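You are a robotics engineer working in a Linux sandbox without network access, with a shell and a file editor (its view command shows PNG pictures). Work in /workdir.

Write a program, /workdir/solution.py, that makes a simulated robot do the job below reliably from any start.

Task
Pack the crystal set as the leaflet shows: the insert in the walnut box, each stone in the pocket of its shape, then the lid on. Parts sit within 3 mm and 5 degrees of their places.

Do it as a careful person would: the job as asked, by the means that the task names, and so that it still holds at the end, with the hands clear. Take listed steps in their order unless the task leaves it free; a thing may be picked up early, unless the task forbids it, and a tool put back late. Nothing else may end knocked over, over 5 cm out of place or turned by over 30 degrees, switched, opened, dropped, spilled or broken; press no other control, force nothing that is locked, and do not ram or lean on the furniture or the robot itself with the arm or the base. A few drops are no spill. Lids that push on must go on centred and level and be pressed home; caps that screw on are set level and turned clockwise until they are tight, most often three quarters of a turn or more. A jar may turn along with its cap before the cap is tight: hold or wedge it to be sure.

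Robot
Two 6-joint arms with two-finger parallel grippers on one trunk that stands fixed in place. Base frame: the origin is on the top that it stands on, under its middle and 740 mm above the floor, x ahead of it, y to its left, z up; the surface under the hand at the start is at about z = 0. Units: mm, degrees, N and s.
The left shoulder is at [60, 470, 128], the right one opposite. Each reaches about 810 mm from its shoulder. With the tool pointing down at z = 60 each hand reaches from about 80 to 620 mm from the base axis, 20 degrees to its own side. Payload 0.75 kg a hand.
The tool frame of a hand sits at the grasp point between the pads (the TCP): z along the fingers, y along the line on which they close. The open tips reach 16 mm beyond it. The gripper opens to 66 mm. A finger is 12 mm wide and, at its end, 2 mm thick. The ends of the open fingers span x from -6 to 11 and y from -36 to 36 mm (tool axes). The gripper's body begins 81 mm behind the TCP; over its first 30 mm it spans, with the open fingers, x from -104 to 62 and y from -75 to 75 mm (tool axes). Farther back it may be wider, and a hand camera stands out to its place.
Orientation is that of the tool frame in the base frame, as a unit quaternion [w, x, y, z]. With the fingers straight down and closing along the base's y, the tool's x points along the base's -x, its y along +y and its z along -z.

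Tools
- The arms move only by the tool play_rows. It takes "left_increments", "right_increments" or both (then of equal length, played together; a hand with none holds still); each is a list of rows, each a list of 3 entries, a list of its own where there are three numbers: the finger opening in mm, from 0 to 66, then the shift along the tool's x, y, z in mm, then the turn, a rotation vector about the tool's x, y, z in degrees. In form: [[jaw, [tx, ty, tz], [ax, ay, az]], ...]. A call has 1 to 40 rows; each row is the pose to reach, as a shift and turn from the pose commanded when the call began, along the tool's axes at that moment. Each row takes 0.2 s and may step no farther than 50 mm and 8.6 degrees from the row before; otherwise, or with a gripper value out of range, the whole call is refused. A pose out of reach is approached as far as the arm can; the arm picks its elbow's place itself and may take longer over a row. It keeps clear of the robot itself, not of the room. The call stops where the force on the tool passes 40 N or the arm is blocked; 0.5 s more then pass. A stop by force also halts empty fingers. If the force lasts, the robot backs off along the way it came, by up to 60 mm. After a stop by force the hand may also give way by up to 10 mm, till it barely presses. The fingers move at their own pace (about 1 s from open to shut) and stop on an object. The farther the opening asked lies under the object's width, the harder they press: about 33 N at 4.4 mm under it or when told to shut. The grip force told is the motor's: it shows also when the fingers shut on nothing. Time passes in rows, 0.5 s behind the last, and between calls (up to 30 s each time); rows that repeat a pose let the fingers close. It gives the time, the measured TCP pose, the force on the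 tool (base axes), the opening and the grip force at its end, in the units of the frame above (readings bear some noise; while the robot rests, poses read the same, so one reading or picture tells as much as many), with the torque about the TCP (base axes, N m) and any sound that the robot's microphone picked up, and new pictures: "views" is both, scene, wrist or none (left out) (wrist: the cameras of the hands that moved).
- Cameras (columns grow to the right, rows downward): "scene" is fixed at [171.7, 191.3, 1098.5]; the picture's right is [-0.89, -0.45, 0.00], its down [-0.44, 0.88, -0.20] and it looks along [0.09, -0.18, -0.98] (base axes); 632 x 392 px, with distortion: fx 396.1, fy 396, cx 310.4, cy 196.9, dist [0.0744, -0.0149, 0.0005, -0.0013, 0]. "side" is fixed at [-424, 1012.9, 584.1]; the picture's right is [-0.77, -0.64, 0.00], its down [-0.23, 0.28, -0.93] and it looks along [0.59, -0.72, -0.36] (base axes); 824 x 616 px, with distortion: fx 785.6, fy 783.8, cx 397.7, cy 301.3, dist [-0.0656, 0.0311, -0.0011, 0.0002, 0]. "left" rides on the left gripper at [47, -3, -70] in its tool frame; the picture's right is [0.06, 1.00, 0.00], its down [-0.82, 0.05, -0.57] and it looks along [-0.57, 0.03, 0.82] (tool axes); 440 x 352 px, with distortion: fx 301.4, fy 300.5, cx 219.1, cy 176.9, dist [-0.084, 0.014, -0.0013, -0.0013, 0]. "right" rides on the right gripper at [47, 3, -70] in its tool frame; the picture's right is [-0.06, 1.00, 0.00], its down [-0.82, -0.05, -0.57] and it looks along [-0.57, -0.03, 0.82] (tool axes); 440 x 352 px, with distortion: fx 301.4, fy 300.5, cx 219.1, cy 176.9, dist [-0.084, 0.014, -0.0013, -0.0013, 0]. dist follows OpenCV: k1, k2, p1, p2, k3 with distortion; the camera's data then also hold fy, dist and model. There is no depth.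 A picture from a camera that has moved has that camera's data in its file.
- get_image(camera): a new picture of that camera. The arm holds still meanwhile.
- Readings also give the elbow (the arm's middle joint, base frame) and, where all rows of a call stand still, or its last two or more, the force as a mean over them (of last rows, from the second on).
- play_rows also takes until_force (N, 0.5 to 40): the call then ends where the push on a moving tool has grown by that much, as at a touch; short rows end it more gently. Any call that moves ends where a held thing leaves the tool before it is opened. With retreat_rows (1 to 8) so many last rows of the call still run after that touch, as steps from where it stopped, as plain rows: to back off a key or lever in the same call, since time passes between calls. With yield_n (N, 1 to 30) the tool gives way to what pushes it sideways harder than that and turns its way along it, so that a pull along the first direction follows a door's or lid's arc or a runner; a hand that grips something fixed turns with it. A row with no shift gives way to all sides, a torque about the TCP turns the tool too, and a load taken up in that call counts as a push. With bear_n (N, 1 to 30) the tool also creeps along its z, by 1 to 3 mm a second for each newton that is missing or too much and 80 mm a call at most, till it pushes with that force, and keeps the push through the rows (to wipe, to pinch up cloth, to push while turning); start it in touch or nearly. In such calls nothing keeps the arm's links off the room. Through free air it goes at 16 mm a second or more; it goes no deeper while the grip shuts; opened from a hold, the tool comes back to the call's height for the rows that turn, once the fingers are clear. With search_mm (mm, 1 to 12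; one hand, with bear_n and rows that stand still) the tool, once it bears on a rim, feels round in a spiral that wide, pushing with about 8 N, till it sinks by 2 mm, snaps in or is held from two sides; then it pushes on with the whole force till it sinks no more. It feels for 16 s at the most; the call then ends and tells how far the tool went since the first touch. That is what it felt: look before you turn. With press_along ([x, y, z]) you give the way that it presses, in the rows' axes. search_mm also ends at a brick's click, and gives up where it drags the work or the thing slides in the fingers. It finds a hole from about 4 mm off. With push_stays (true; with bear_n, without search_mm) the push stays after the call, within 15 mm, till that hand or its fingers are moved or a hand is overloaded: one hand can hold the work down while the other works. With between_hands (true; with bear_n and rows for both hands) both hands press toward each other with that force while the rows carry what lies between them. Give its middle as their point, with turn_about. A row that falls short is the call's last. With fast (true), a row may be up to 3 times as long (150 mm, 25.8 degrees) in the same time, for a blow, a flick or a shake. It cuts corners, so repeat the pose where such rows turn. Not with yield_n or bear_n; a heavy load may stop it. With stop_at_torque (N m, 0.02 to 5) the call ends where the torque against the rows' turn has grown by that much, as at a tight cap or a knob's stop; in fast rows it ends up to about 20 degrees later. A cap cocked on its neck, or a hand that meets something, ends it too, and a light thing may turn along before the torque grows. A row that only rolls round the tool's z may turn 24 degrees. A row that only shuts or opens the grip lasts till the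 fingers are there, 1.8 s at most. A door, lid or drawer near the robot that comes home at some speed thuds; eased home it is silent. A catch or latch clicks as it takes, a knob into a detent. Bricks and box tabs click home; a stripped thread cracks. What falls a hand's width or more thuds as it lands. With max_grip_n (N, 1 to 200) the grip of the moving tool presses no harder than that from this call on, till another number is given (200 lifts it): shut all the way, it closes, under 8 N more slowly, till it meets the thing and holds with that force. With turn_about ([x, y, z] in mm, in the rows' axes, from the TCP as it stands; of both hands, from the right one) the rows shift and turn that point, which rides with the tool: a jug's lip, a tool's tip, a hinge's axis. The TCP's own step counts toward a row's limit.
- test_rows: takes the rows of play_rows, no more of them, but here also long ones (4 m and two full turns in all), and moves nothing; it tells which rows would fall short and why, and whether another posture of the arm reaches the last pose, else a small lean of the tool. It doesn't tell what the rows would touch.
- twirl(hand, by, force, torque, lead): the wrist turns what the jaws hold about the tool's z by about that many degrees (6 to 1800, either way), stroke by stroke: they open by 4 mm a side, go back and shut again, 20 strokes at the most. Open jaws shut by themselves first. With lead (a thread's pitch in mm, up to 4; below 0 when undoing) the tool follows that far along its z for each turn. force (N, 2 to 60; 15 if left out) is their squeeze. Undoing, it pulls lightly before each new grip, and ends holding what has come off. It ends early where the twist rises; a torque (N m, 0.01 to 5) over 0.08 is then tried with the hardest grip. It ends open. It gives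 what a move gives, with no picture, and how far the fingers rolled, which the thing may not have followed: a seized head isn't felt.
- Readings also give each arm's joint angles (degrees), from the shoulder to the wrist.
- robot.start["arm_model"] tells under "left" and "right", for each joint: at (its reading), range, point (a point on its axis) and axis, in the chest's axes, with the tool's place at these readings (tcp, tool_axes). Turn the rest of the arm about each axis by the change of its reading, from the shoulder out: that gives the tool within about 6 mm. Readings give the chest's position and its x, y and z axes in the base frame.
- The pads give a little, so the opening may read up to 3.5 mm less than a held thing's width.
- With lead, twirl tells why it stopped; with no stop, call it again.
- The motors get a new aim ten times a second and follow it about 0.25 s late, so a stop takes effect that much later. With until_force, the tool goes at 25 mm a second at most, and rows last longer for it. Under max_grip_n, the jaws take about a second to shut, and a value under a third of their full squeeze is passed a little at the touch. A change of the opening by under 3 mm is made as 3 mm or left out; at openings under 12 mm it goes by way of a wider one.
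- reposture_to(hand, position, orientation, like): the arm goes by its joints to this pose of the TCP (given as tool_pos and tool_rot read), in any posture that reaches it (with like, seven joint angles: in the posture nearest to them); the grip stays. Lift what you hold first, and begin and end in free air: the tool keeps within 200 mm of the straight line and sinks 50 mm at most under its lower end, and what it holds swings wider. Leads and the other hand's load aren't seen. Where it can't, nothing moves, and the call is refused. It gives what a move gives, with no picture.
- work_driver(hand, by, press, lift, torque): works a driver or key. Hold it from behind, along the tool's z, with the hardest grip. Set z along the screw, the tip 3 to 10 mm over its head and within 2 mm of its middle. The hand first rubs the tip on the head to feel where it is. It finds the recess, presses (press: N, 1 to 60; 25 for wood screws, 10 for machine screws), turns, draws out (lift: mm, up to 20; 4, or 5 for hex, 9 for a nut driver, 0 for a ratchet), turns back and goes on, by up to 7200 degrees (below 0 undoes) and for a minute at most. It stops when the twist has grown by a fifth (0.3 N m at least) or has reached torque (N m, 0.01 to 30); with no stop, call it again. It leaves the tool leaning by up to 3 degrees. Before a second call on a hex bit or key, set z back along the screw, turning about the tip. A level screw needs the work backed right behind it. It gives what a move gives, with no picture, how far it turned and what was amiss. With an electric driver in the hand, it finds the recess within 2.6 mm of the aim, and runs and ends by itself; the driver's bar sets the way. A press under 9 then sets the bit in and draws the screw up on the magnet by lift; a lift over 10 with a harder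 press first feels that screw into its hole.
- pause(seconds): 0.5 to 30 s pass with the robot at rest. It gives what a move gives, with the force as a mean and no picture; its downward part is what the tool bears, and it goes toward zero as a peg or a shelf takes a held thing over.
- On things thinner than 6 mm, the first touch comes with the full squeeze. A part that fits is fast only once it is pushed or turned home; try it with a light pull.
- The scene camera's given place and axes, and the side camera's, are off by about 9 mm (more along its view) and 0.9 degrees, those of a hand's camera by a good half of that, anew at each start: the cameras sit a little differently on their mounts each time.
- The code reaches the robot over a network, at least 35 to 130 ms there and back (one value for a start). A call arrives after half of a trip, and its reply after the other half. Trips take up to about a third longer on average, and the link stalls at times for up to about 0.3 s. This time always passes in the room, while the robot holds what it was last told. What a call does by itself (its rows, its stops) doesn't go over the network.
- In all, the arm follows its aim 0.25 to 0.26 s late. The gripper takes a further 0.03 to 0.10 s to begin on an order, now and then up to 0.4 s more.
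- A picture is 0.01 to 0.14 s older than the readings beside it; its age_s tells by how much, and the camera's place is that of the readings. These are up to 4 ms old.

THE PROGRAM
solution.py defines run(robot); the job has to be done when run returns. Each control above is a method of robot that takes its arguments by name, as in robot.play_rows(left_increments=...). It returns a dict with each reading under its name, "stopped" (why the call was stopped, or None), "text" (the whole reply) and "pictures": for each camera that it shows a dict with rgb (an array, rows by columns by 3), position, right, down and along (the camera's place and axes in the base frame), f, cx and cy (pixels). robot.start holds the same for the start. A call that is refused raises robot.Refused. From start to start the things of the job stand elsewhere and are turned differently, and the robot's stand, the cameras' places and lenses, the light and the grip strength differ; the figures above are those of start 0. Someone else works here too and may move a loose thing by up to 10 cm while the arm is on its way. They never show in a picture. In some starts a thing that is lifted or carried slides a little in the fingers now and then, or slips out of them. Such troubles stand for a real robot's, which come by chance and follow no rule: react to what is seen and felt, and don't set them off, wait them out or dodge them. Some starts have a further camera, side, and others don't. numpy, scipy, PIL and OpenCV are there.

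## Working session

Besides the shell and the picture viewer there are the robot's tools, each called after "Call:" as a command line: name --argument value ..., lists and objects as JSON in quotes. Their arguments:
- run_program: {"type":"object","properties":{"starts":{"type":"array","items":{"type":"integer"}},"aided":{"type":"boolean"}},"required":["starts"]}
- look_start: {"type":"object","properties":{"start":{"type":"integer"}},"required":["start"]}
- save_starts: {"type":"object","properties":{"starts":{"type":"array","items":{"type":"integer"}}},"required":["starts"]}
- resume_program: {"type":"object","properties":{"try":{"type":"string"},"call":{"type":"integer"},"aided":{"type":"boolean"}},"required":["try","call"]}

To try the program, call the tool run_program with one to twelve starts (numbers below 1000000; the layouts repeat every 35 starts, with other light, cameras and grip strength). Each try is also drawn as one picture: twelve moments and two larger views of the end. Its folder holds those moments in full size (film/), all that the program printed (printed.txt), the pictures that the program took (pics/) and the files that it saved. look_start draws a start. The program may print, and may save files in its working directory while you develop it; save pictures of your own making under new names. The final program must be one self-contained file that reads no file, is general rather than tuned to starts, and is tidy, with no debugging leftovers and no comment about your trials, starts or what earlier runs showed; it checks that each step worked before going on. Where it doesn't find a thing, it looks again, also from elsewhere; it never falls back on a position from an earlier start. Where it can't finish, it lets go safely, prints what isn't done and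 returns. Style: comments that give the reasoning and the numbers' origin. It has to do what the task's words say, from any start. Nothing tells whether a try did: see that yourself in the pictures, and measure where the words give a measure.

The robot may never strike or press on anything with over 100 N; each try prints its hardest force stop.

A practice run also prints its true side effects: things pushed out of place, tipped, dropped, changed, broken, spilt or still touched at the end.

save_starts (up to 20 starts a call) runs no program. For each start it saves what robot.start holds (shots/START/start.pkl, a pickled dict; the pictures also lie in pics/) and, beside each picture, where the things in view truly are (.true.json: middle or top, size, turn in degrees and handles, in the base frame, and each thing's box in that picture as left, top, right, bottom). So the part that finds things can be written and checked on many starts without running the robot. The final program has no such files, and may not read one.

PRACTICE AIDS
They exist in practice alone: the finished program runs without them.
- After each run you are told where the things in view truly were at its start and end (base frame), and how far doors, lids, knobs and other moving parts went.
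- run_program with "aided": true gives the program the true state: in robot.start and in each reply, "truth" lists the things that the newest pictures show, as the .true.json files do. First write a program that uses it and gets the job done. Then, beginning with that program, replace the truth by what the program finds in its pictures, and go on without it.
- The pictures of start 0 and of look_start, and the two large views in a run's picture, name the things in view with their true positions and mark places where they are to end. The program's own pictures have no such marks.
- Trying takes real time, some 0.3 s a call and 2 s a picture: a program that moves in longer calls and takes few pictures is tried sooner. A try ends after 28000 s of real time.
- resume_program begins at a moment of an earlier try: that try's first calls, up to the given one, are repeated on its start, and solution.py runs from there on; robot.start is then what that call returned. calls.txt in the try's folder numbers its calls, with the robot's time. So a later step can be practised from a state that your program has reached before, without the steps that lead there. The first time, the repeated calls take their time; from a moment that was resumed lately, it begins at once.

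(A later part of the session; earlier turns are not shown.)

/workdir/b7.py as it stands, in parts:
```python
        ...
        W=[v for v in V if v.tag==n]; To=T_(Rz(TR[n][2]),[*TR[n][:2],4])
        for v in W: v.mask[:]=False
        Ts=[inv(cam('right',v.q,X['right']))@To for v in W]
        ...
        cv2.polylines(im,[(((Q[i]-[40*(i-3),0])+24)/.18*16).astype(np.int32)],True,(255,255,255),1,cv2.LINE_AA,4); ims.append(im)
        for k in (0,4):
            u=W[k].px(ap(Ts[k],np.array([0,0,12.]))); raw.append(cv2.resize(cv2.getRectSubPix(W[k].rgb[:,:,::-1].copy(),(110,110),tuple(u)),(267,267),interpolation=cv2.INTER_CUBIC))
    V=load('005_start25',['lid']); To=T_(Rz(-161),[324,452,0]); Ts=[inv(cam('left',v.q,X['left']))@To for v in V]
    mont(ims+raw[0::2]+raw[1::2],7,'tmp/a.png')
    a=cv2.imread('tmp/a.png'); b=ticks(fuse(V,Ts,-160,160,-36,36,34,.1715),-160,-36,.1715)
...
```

View /workdir/tmp/a.png

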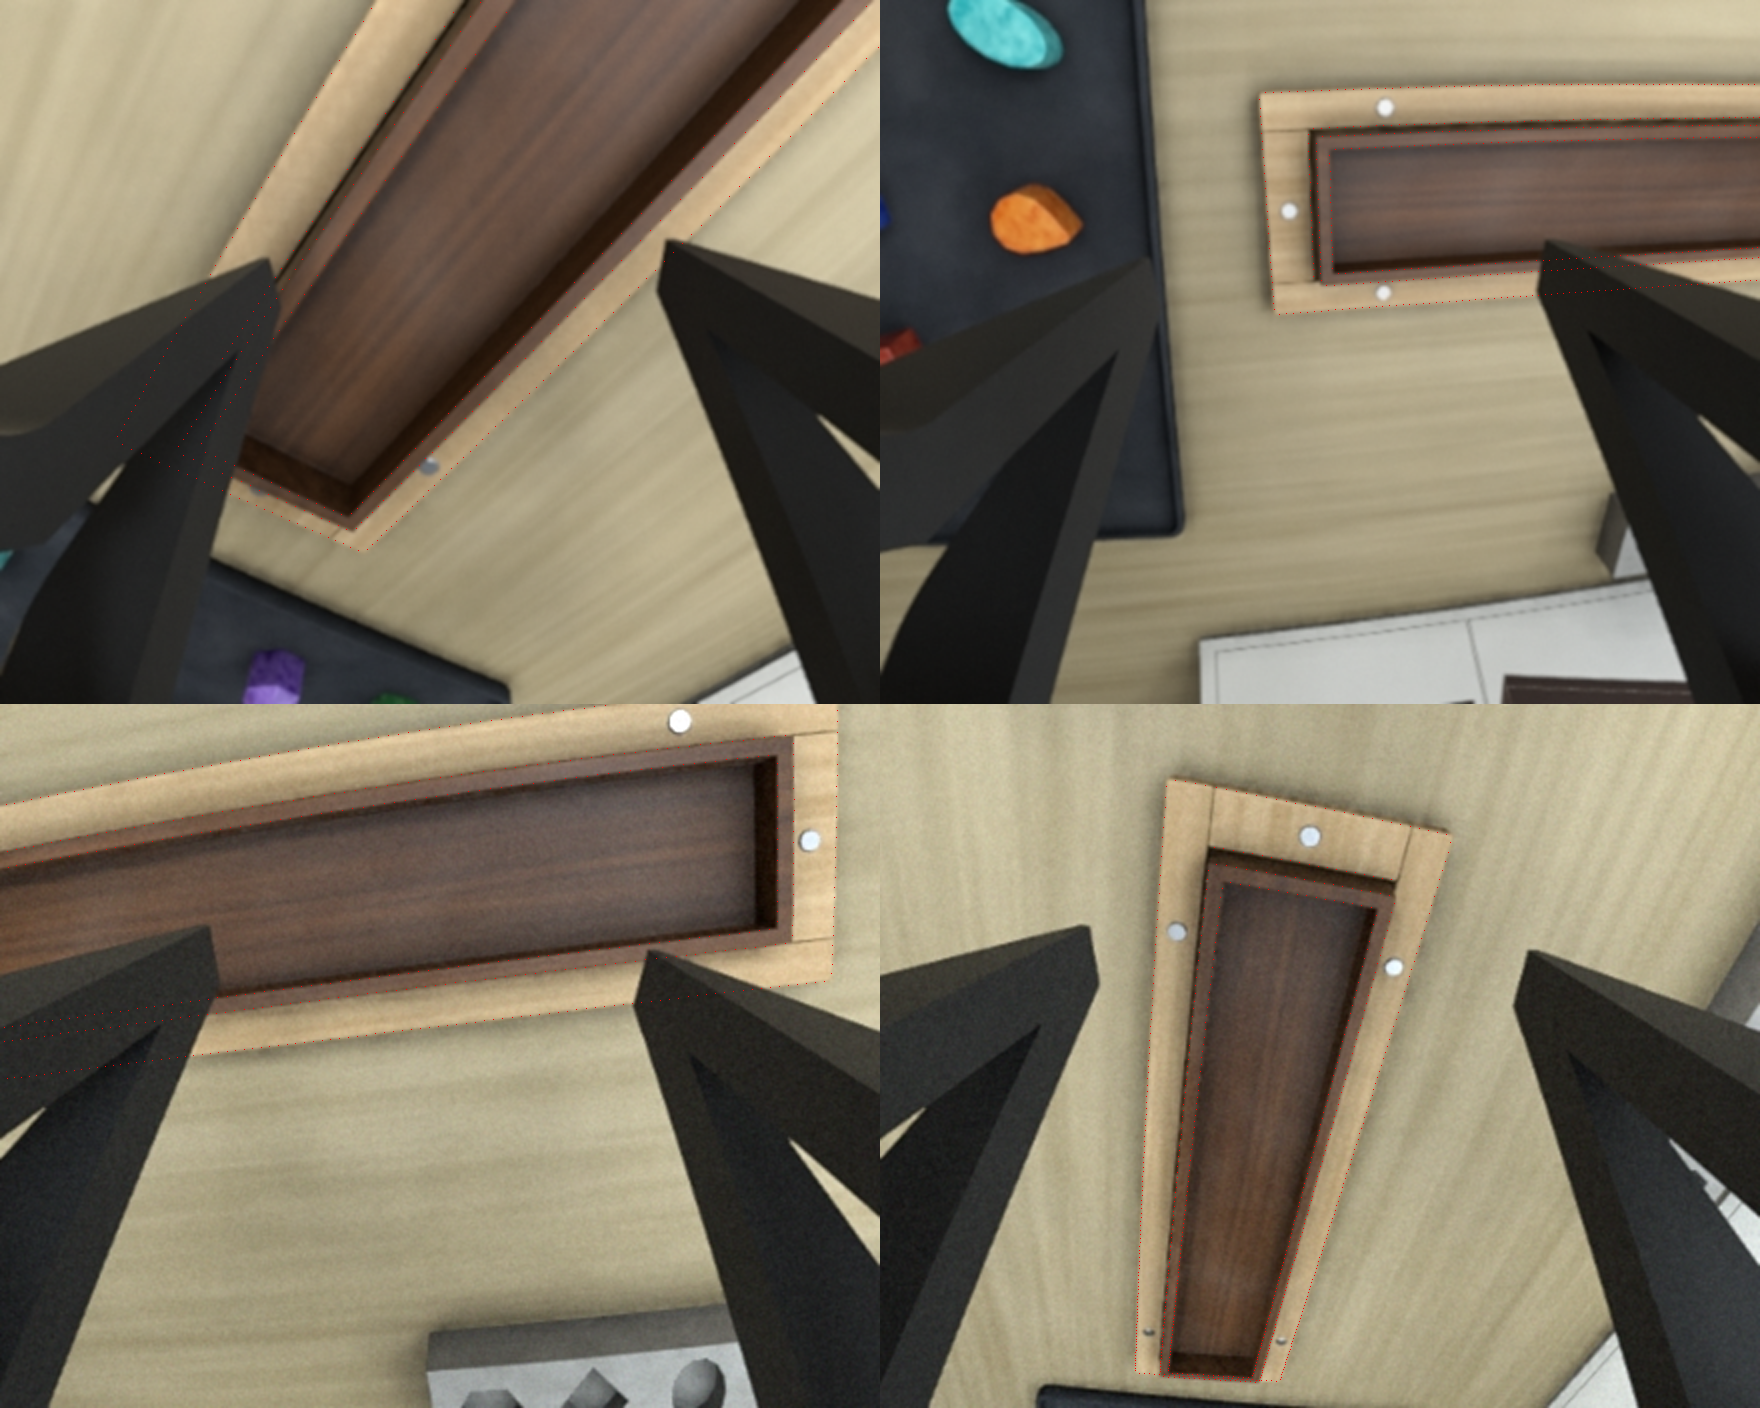

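```bash
cd /workdir; sed -i "s/        for v in W: v.mask\[:\]=False/        print(n,len(W))\n        if not W: continue\n        for v in W: v.mask[:]=False/; s/for k in (0,4):/for k in (0,-1):/" b7.py; sed -i "s/mont(ims+raw\[0::2\]+raw\[1::2\],7/pad=[raw[0]*0]*(7-len(ims)); mont(ims+pad+raw[0::2]+pad+raw[1::2]+pad,7/" b7.py; python3 b7.py
```

```text
jasper cube 6
carnelian drop 6
calcite star 0
aventurine heart 6
amazonite oval 6
lapis diamond 6
amethyst point 6
```

View /workdir/tmp/a.png

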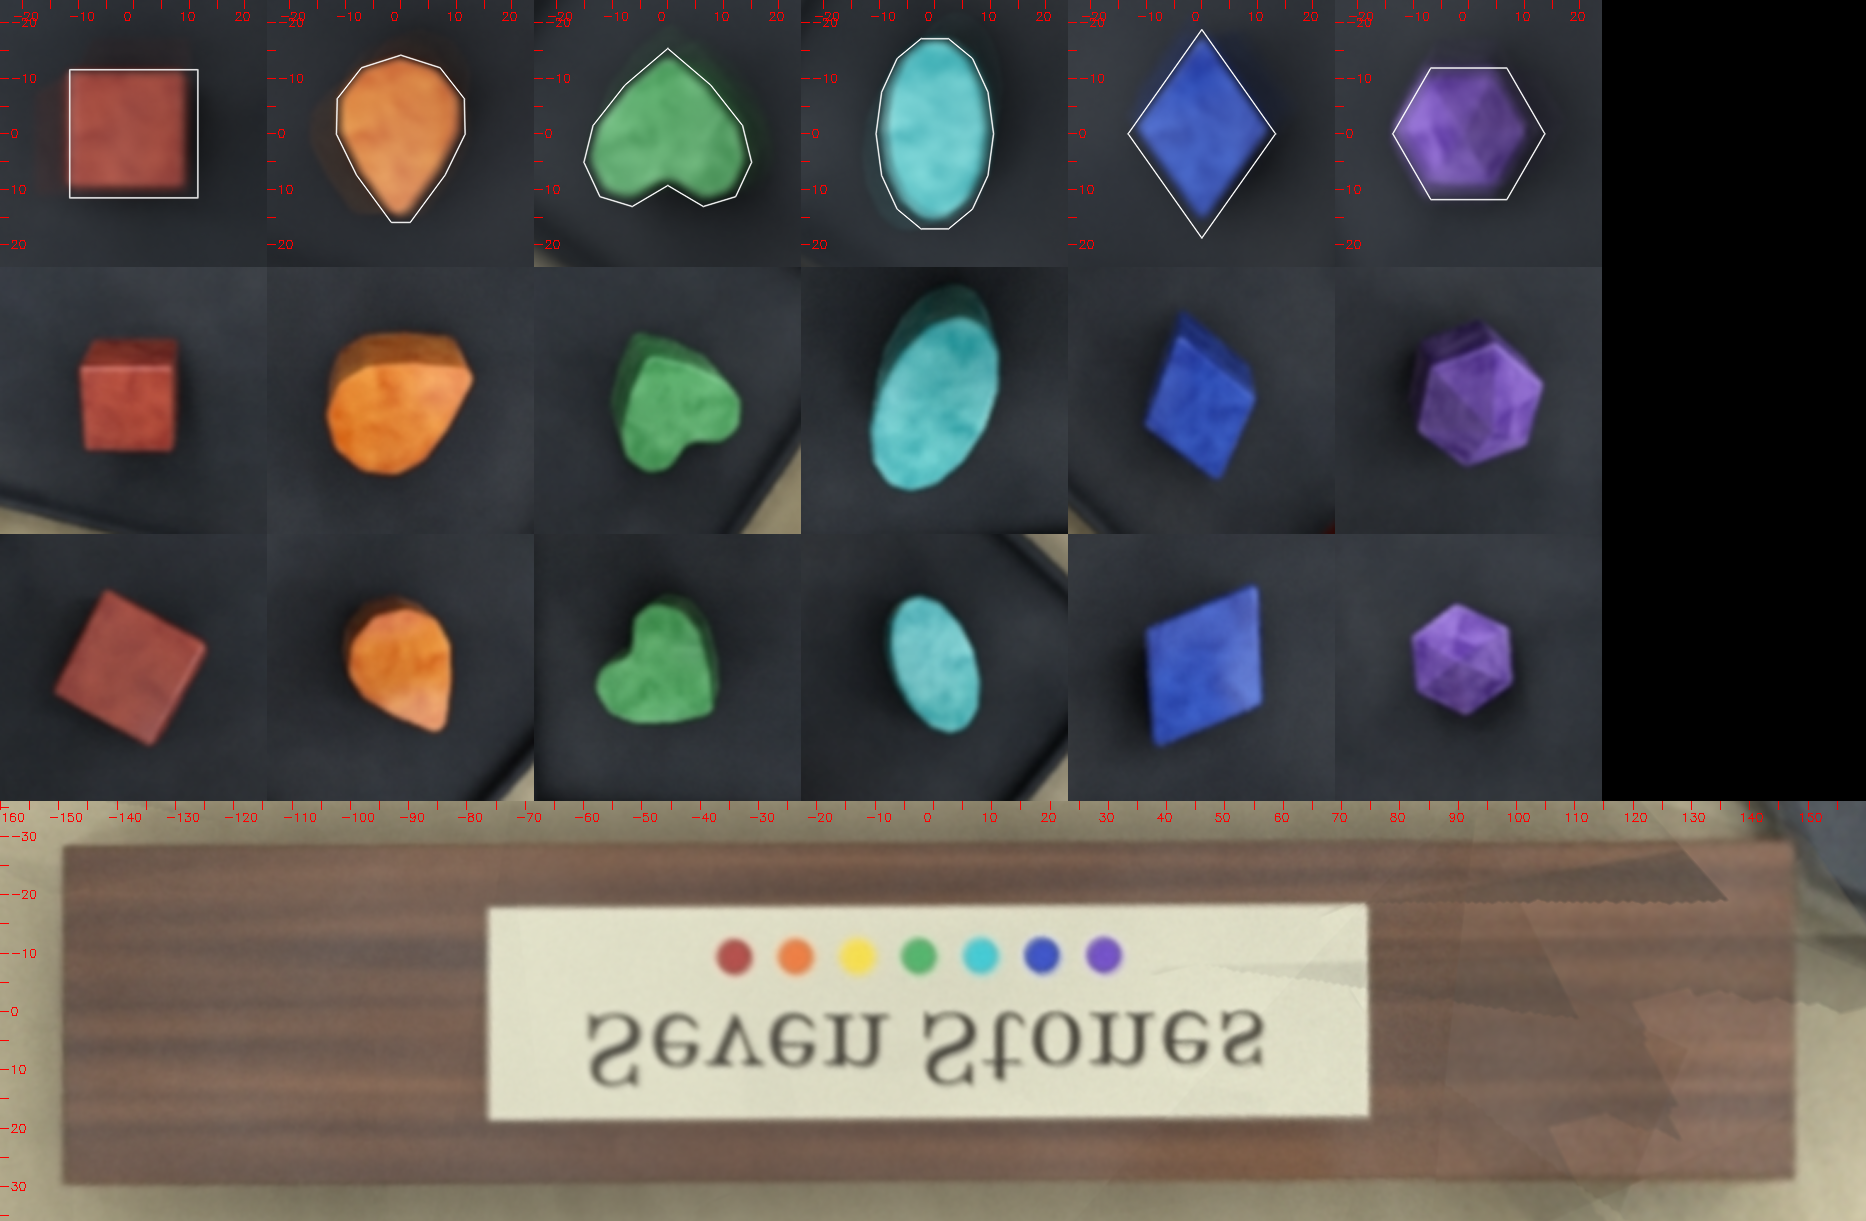

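```bash
cd /workdir && ls && cat explib.py
```

```text
b1.py
b2.py
b3.py
b4.py
b5.py
b6.py
b7.py
e1.py
e2.py
e3.py
explib.py
mk.sh
mont.py
off.py
pics
runs
shots
solution.py
start0
tmp
vis.py
vis2.py
import numpy as np, cv2, pickle, time
from scipy.spatial.transform import Rotation as Rot
np.set_printoptions(precision=2, suppress=True, linewidth=200)
def q2R(q): return Rot.from_quat([q[1],q[2],q[3],q[0]]).as_matrix()
def rv(v): return Rot.from_rotvec(np.radians(v)).as_matrix()
def vr(R): return np.degrees(Rot.from_matrix(R).as_rotvec())
DOWN=np.diag([-1.,1,-1])
def down(yaw=0,pitch=0): return rv([0,0,yaw])@DOWN@rv([0,pitch,0])
LOG=[]
class Arm:
    def __init__(s,robot,n):
        s.r=robot; s.n=n; s.last=robot.start
        s.p=np.array(robot.start[n+'_tool_pos']); s.R=q2R(robot.start[n+'_tool_rot']); s.jaw=66
    def meas(s): return np.array(s.last[s.n+'_tool_pos']), q2R(s.last[s.n+'_tool_rot'])
    def go(s,p=None,R=None,jaw=None,step=40,hold=0,tag='',**kw):
        p=s.p if p is None else np.array(p,float); R=s.R if R is None else R
        if jaw is not None: s.jaw=jaw
        d=s.R.T@(p-s.p); a=vr(s.R.T@R)
        n=max(1,int(np.ceil(max(np.linalg.norm(d)/step,np.linalg.norm(a)/8))))
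        rows=[[float(s.jaw),(d*k/n).tolist(),(a*k/n).tolist()] for k in range(1,n+1)]
        rows+=[rows[-1]]*hold
        kw.setdefault('views','none')
        r=s.r.play_rows(**{s.n+'_increments':rows},**kw)
        s.p,s.R,s.last=p,R,r
        pm,Rm=s.meas()
        print(f"{tag} {s.n} t={r['time']} cmd",p,'err',pm-p,'rot',vr(Rm@R.T),'F',r[s.n+'_force'],'w',r[s.n+'_grip_width'],r[s.n+'_grip_force'],'q',r[s.n+'_joint angles'],r['stopped'] or '')
        LOG.append(dict(tag=tag,hand=s.n,p=p,R=R,r=r))
        return r
    def pic(s,tag=''):
        r=s.r.get_image(camera=s.n)
        LOG.append(dict(tag=tag,hand=s.n,p=s.p,R=s.R,r=r))
        return r
def save(): pickle.dump(LOG,open('log.pkl','wb'))
SH={'left':np.array([60.,470,128]),'right':np.array([60.,-470,128])}
SG={'left':np.array([-1,1,1,-1,1,-1.]),'right':np.ones(6)}
def Rz(a): c,s=np.cos(np.radians(a)),np.sin(np.radians(a)); return np.array([[c,-s,0],[s,c,0],[0,0,1]])
def Ry(a): c,s=np.cos(np.radians(a)),np.sin(np.radians(a)); return np.array([[c,0,s],[0,1,0],[-s,0,c]])
def Rx(a): c,s=np.cos(np.radians(a)),np.sin(np.radians(a)); return np.array([[1,0,0],[0,c,-s],[0,s,c]])
def fk(h,q):
    A=Rz(q[0])@Ry(q[1]); B=A@Ry(q[2]); R=B@Rz(q[3])@Ry(q[4])@Rz(q[5])
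    return SH[h]+A@[59.5,0,300]+B[:,2]*300+R[:,2]*199.8,R
def ik(h,p,R):
    w=p-199.8*R[:,2]-SH[h]; q1=np.degrees(np.arctan2(w[1],w[0])); r=np.hypot(w[0],w[1]); d=np.linalg.norm(w)
    a=np.hypot(59.5,300); c=(d*d-a*a-300**2)/(2*a*300)
    if abs(c)>1: return None
    e=np.arccos(c); a0=np.degrees(np.arctan2(59.5,300))
    q2=np.degrees(np.arctan2(r,w[2])-np.arctan2(300*np.sin(e),a+300*np.cos(e)))-a0; q3=np.degrees(e)+a0
    M=(Rz(q1)@Ry(q2+q3)).T@R
    return np.array([q1,q2,q3,*np.degrees([np.arctan2(M[1,2],M[0,2]),np.arccos(M[2,2]),np.arctan2(M[2,1],-M[2,0])])])
def joints(r,h): return np.delete(np.array(r[h+'_joint angles']),2)*SG[h]
def ok(h,p,R):
    q=ik(h,np.array(p,float),R)
    return q is not None and q[2]>25 and q[2]<170 and 15<q[4]<120 and abs(q[5])<170 and abs(q[3])<80
def fine_joints(r,h):
    q0=joints(r,h); q=q0.copy(); pm=np.array(r[h+'_tool_pos'])-[0.1,0.1,0.2]; Rm=q2R(r[h+'_tool_rot'])
    def res(q):
        p,R=fk(h,q); return np.r_[(q-q0)/0.03,(p-pm)/0.05,vr(R@Rm.T)/0.04]
    J=np.array([(res(q+d*0.01)-res(q))/0.01 for d in np.eye(6)]).T
    return q-np.linalg.lstsq(J,res(q),rcond=None)[0]
```

```bash
cd /workdir && cat vis.py off.py vis2.py mont.py
```

```text
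import numpy as np, cv2
from explib import *
def T_(R=None,p=(0,0,0)):
    T=np.eye(4); T[:3,3]=p
    if R is not None: T[:3,:3]=R
    return T
inv=np.linalg.inv
def ap(T,P): return P@T[:3,:3].T+T[:3,3]
def exp6(v): return T_(rv(v[3:]),v[:3])
def log6(T): return np.r_[T[:3,3],vr(T[:3,:3])]
def orth(R):
    u,_,v=np.linalg.svd(R); return u@v
class View:
    def __init__(s,pic):
        s.rgb=pic['rgb']; s.f=np.array([pic['f'],pic['fy']]); s.c=np.array([pic['cx'],pic['cy']]); s.k=pic['dist']
        s.T=T_(orth(np.array([pic['right'],pic['down'],pic['along']]).T),pic['position'])
        s.h,s.w=s.rgb.shape[:2]
    def px(s,P):
        z=np.maximum(P[...,2],1e-3); x=np.clip(P[...,0]/z,-1.5,1.5); y=np.clip(P[...,1]/z,-1.5,1.5); r=x*x+y*y; k=s.k
        d=1+r*(k[0]+r*(k[1]+r*k[4]))
        return np.stack([x*d+2*k[2]*x*y+k[3]*(r+2*x*x),y*d+k[2]*(r+2*y*y)+2*k[3]*x*y],-1)*s.f+s.c
    def ray(s,uv):
        K=np.array([[s.f[0],0,s.c[0]],[0,s.f[1],s.c[1]],[0,0,1]])
        xy=cv2.undistortPointsIter(np.asarray(uv,float).reshape(-1,1,2),K,np.asarray(s.k,float),None,None,(3,20,1e-6)).reshape(-1,2)
        return np.c_[xy,np.ones(len(xy))]
    def plan(s,Tco,x0,x1,y0,y1,z,res,img=None):
        X,Y=np.meshgrid(np.arange(x0,x1+1e-6,res),np.arange(y0,y1+1e-6,res))
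        uv=s.px(ap(Tco,np.stack([X,Y,np.full_like(X,z)],-1))).astype(np.float32)
        return cv2.remap(s.rgb if img is None else img,uv[...,0],uv[...,1],cv2.INTER_CUBIC)
def outline(poly,z,step=1.5,margin=0.6):
    """samples P, tangents D on a ccw polygon"""
    P=[];D=[];I=[]
    poly=np.asarray(poly,float)
    for i,(a,b) in enumerate(zip(poly,np.roll(poly,-1,0))):
        l=np.linalg.norm(b-a); n=max(1,int(round((l-2*margin)/step)))
        for t in (margin+(np.arange(n)+.5)*(l-2*margin)/n)/l:
            P.append([*(a+t*(b-a)),z]); D.append([*((b-a)/l),0]); I.append((i,t))
    return np.array(P),np.array(D),np.array(I)
def rect(l,w): return np.array([[-l,-w],[l,-w],[l,w],[-l,w]])/2
def ngon(n,rx,ry=None,a0=0):
    a=np.radians(a0)+np.arange(n)*2*np.pi/n; return np.c_[rx*np.cos(a),(ry or rx)*np.sin(a)]
def dark_fingers(v):
    g=cv2.GaussianBlur(v.rgb,(0,0),1.5).max(2)
    m=cv2.morphologyEx((g<55).astype(np.uint8),cv2.MORPH_OPEN,np.ones((5,5)))
    n,lab=cv2.connectedComponents(m); keep=set(lab[-1])|set(lab[200:,0])|set(lab[200:,-1]); keep.discard(0)
    return cv2.dilate(np.isin(lab,list(keep)).astype(np.uint8),np.ones((9,9)))>0
def search(v,img,Tco,P,D,pol,rng,mask=None,sig=None):
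    Pc=ap(Tco,P); u=v.px(Pc); t=v.px(ap(Tco,P+0.1*D))-u; t/=np.linalg.norm(t,axis=1,keepdims=True)+1e-12
    n=np.c_[-t[:,1],t[:,0]]
    s=np.arange(-rng-1,rng+1.01,0.5)
    prof=0
    for o in(-0.7,0,0.7):
        g=(u[:,None]+o*t[:,None]+s[None,:,None]*n[:,None]).astype(np.float32)
        prof=prof+cv2.remap(img,g[...,0],g[...,1],cv2.INTER_CUBIC,borderMode=cv2.BORDER_REPLICATE)/3
    G=prof[:,2:]-prof[:,:-2]; s=s[1:-1]
    if G.ndim==3:
        lum=G.mean(2); mag=np.sqrt((G**2).mean(2))
        G=np.where(pol[:,None]==0,mag,lum*pol[:,None])
    else: G=np.where(pol[:,None]==0,abs(G),G*pol[:,None])
    pk=(G[:,1:-1]>=G[:,:-2])&(G[:,1:-1]>G[:,2:])
    sc=np.where(pk,G[:,1:-1],-1)*np.exp(-.5*(s[1:-1]/(sig or rng))**2)
    k=sc.argmax(1)+1; i=np.arange(len(P)); a,b,c=G[i,k-1],G[i,k],G[i,k+1]
    off=s[k]+0.25*(a-c)/np.minimum(a-2*b+c,-1e-6)
    ok=(sc.max(1)>2)&(Pc[:,2]>15)&(u[:,0]>3)&(u[:,0]<v.w-4)&(u[:,1]>3)&(u[:,1]<v.h-4)
    if mask is not None:
        ui=np.clip(u.round().astype(int),0,[v.w-1,v.h-1]); ok&=~mask[ui[:,1],ui[:,0]]
    return u,n,off,b,ok
def jac(v,Tco,P,n):
    u=v.px(ap(Tco,P))
    return np.stack([((v.px(ap(Tco@exp6(d*0.01),P))-u)*n).sum(1)/0.01 for d in np.eye(6)],1)
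def fitpose(v,img,Tco,P,D,pol,ranges,mask=None,prior=(20,20,20,5,5,5)):
    T0=Tco
    for rng in ranges:
        u,n,off,st,ok=search(v,img,Tco,P,D,pol,rng,mask)
        if ok.sum()<10: return Tco,dict(n=0,rms=9)
        J=jac(v,Tco,P[ok],n[ok]); r=off[ok]; x=np.zeros(6); W=np.diag(1/np.array(prior,float)**2); e=log6(inv(T0)@Tco)
        for it in range(6):
            res=r-J@x; c=max(0.35,rng*0.6**(it+1))
            w=np.minimum(st[ok],15)/15/(1+(res/c)**2)**2/0.5**2
            H=J.T@(J*w[:,None])+W; x=np.linalg.solve(H,J.T@(w*r)-W@e)
        Tco=Tco@exp6(x)
    res=r-J@x
    return Tco,dict(n=int((abs(res)<0.8).sum()),tot=int(ok.sum()),rms=float(np.median(abs(res))),H=H)
def draw(v,Tco,P,scale=2,im=None,col=(0,0,255)):
    if im is None: im=cv2.resize(v.rgb[:,:,::-1],None,fx=scale,fy=scale,interpolation=cv2.INTER_CUBIC)
    for u in (v.px(ap(Tco,P))+.5)*scale-.5:
        if 0<=u[0]<im.shape[1]-1 and 0<=u[1]<im.shape[0]-1: im[int(round(u[1])),int(round(u[0]))]=col
    return im
import pickle,numpy as np
from vis import *
from mont import *
from scipy.optimize import least_squares
def mount0(h):
    s=1 if h=='left' else -1
    al=np.array([-0.574,0.034*s,0.818]); ri=np.array([0.06*s,0.998,0]); 
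    return T_(orth(np.array([ri,np.cross(al,ri),al]).T),[47,-3*s,-70])
def tool(h,q): return T_(*fk(h,q)[::-1])
def cam(h,q,x): return tool(h,q+x[:6])@mount0(h)@exp6(x[6:12])
def calib(h,obs,x0=None,floor=(.2,.2,.2,.05,.05,.05)):
    """obs: (q,Tco,H,To)"""
    Ls=[np.linalg.cholesky(inv(inv(o[2])+np.diag(floor)**2)).T for o in obs]
    sig=np.array([2]*6+[4,4,7]+[.5]*3)
    def res(x): return np.r_[np.concatenate([Lk@log6(inv(o[1])@inv(cam(h,o[0],x))@o[3]) for o,Lk in zip(obs,Ls)]),x/sig]
    r=least_squares(res,np.zeros(12) if x0 is None else x0,loss='soft_l1'); return r.x,r.cost
def load(run,tags=None):
    L=pickle.load(open(f'runs/{run}/log.pkl','rb')); out=[]
    for e in L:
        if e['r']['pictures'].get(e['hand']) and (tags is None or e['tag'] in tags):
            v=View(e['r']['pictures'][e['hand']]); v.hand=e['hand']; v.q=fine_joints(e['r'],v.hand); v.tag=e['tag']; v.jaw=e['r'][v.hand+'_grip_width']
            v.mask=dark_fingers(v); v.img=cv2.GaussianBlur(v.rgb.astype(np.float32),(0,0),.6); out.append(v)
    return out
def fuse(V,Ts,x0,x1,y0,y1,z,res,pw=4):
    acc=0;W=0; X,Y=np.meshgrid(np.arange(x0,x1+1e-6,res),np.arange(y0,y1+1e-6,res))
    for v,T in zip(V,Ts):
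        pl=v.plan(T,x0,x1,y0,y1,z,res).astype(np.float32); m=(~v.mask).astype(np.float32); m[:2]=m[-2:]=0; m[:,:2]=m[:,-2:]=0
        c=inv(T)[:3,3]; w=v.plan(T,x0,x1,y0,y1,z,res,m).clip(0,1)*(100/np.sqrt((X-c[0])**2+(Y-c[1])**2+(c[2]-z)**2))**pw
        acc=acc+pl*w[...,None];W=W+w
    return (acc/np.maximum(W,1e-9)[...,None]).clip(0,255).astype(np.uint8)[:,:,::-1].copy()
def ticks(im,x0,y0,res,step=5):
    for x in range(int(np.ceil(x0/step)*step),int(x0+res*im.shape[1]),step):
        u=int(round((x-x0)/res)); cv2.line(im,(u,0),(u,8),(0,0,255)); 
        if x%(2*step)==0: cv2.putText(im,str(x),(u-10,20),0,.4,(0,0,255))
    for y in range(int(np.ceil(y0/step)*step),int(y0+res*im.shape[0]),step):
        u=int(round((y-y0)/res)); cv2.line(im,(0,u),(8,u),(0,0,255)); 
        if y%(2*step)==0: cv2.putText(im,str(y),(10,u+4),0,.4,(0,0,255))
    return im
from off import *
def ring(poly,z,near,far,step=2.0,inward=False,margin=0.8):
    """rows: P(3) D(3) N(3) near far ; polarity +1: brighter on the N side"""
    poly=np.asarray(poly,float); out=[]
    for a,b in zip(poly,np.roll(poly,-1,0)):
        l=np.linalg.norm(b-a); d=(b-a)/l; N=np.array([d[1],-d[0]])*(-1 if inward else 1)
        n=max(1,int(round((l-2*margin)/step)))
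        for t in margin+(np.arange(n)+.5)*(l-2*margin)/n: out.append([*(a+t*d),z,*d,0,*N,0,near,far])
    return np.array(out)
def facing(v,T,E):
    c=inv(T)[:3,3]; w=c-E[:,:3]; return (w*E[:,6:9]).sum(1)/np.linalg.norm(w,axis=1)
def select(v,T,E,graze=0.06):
    f=facing(v,T,E); pol=np.where(f>0,E[:,9],E[:,10])
    keep=~np.isnan(pol)&((E[:,9]==E[:,10])|(abs(f)>graze)|(f<0))
    u=v.px(ap(T,E[:,:3])); t=v.px(ap(T,E[:,:3]+.1*E[:,3:6]))-u; m=v.px(ap(T,E[:,:3]+.1*E[:,6:9]))-u
    return keep,pol*np.sign(-t[:,1]*m[:,0]+t[:,0]*m[:,1])
def fit2(v,T,E,ranges,prior,img=None,mask=None):
    keep,pol=select(v,T,E)
    return fitpose(v,v.img if img is None else img,T,E[keep,:3],E[keep,3:6],pol[keep],ranges,v.mask if mask is None else mask,prior)
def boxmodel(p):
    nan=np.nan
    return np.vstack([ring(rect(p[0],p[1]),20,-1,1,3),ring(rect(p[2],p[3]),20,-1,-1,3,True),ring(rect(p[4],p[5]),p[8],1,nan,3),ring(rect(p[6],p[7]),p[8],-1,-1,3)])
def bundle(V,Ts,model,p,iters=3,prior=(1,1,1,.2,.2,.2),psig=1.,rng=3,imgf=None):
    """Ts: prior poses; returns refined params (model must keep its sample count under tiny changes)"""
    p=np.array(p,float); cur=list(Ts); W=np.diag(1/np.array(prior,float)**2)
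    for it in range(iters):
        E=model(p); dP=[]
        for d in np.eye(len(p)):
            E2=model(p+d*1e-4); dP.append((E2[:,:3]-E[:,:3])*100 if len(E2)==len(E) else (E[:,:3]-model(p-d*1e-4)[:,:3])*100)
        H=np.eye(len(p))/psig**2; b=np.zeros(len(p)); infos=[]
        for k,v in enumerate(V):
            cur[k],info=fit2(v,Ts[k],E,[rng+1,rng,2,2],prior); infos.append(info); T=cur[k]
            keep,pol=select(v,T,E); u,n,off,st,ok=search(v,v.img,T,E[:,:3],E[:,3:6],np.nan_to_num(pol),rng,v.mask); ok&=keep
            if ok.sum()<10: continue
            J=jac(v,T,E[ok,:3],n[ok]); Jp=np.stack([((v.px(ap(T,E[ok,:3]+d[ok]))-u[ok])*n[ok]).sum(1)/.01 for d in dP],1)
            w=np.minimum(st[ok],15)/15/(1+(off[ok]/(1.5 if it==0 else .6))**2)**2/.5**2
            A=J.T@(J*w[:,None])+W;B=J.T@(Jp*w[:,None]);K=np.linalg.solve(A,B).T
            H+=Jp.T@(Jp*w[:,None])-K@B; b+=Jp.T@(w*off[ok])-K@(J.T@(w*off[ok])-W@log6(inv(Ts[k])@T))
        p=p+np.linalg.solve(H,b); print(p,'med',round(np.median([i['rms'] for i in infos]),3))
    print('sd',np.sqrt(np.diag(inv(H))))
    return p,cur,infos
import cv2,numpy as np
def mont(ims,cols,out,scale=1,labels=None):
    ims=[cv2.imread(i) if isinstance(i,str) else i for i in ims]
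    if scale!=1: ims=[cv2.resize(i,None,fx=scale,fy=scale,interpolation=cv2.INTER_CUBIC if scale>1 else cv2.INTER_AREA) for i in ims]
    h=max(i.shape[0] for i in ims); w=max(i.shape[1] for i in ims)
    rows=(len(ims)+cols-1)//cols
    M=np.zeros((rows*h,cols*w,3),np.uint8)
    for k,i in enumerate(ims):
        r,c=divmod(k,cols); M[r*h:r*h+i.shape[0],c*w:c*w+i.shape[1]]=i
        if labels: cv2.putText(M,str(labels[k]),(c*w+3,r*h+14),0,0.45,(0,255,255),1,cv2.LINE_AA)
    cv2.imwrite(out,M)
def plot(series,title='',w=440,h=300,line=True):
    """series: list of (x,y)"""
    im=np.full((h,w,3),255,np.uint8)
    X=np.concatenate([np.asarray(s[0],float) for s in series]);Y=np.concatenate([np.asarray(s[1],float) for s in series])
    x0,x1,y0,y1=X.min(),X.max()+1e-9,Y.min(),Y.max()+1e-9
    f=lambda x,y:(int(45+(x-x0)/(x1-x0)*(w-55)),int(h-22-(y-y0)/(y1-y0)*(h-42)))
    for v in np.linspace(y0,y1,5):
        cv2.line(im,f(x0,v),f(x1,v),(230,230,230)); cv2.putText(im,'%.2f'%v,(0,f(x0,v)[1]+4),0,0.35,(0,0,0),1,cv2.LINE_AA)
    for v in np.linspace(x0,x1,5): cv2.putText(im,'%.1f'%v,(min(f(v,y0)[0]-10,w-35),h-6),0,0.35,(0,0,0),1,cv2.LINE_AA)
    if y0<0<y1: cv2.line(im,f(x0,0),f(x1,0),(150,150,150))
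    for s,c in zip(series,[(200,0,0),(0,0,220),(0,150,0),(200,0,200),(0,150,200),(0,0,0),(120,120,0)]*9):
        P=[f(x,y) for x,y in zip(s[0],s[1])]
        for p in P: cv2.circle(im,p,2,c,-1)
        if line:
            for a,b in zip(P,P[1:]): cv2.line(im,a,b,c,1,cv2.LINE_AA)
    cv2.putText(im,title,(50,13),0,0.45,(0,0,0),1,cv2.LINE_AA)
    return im
```

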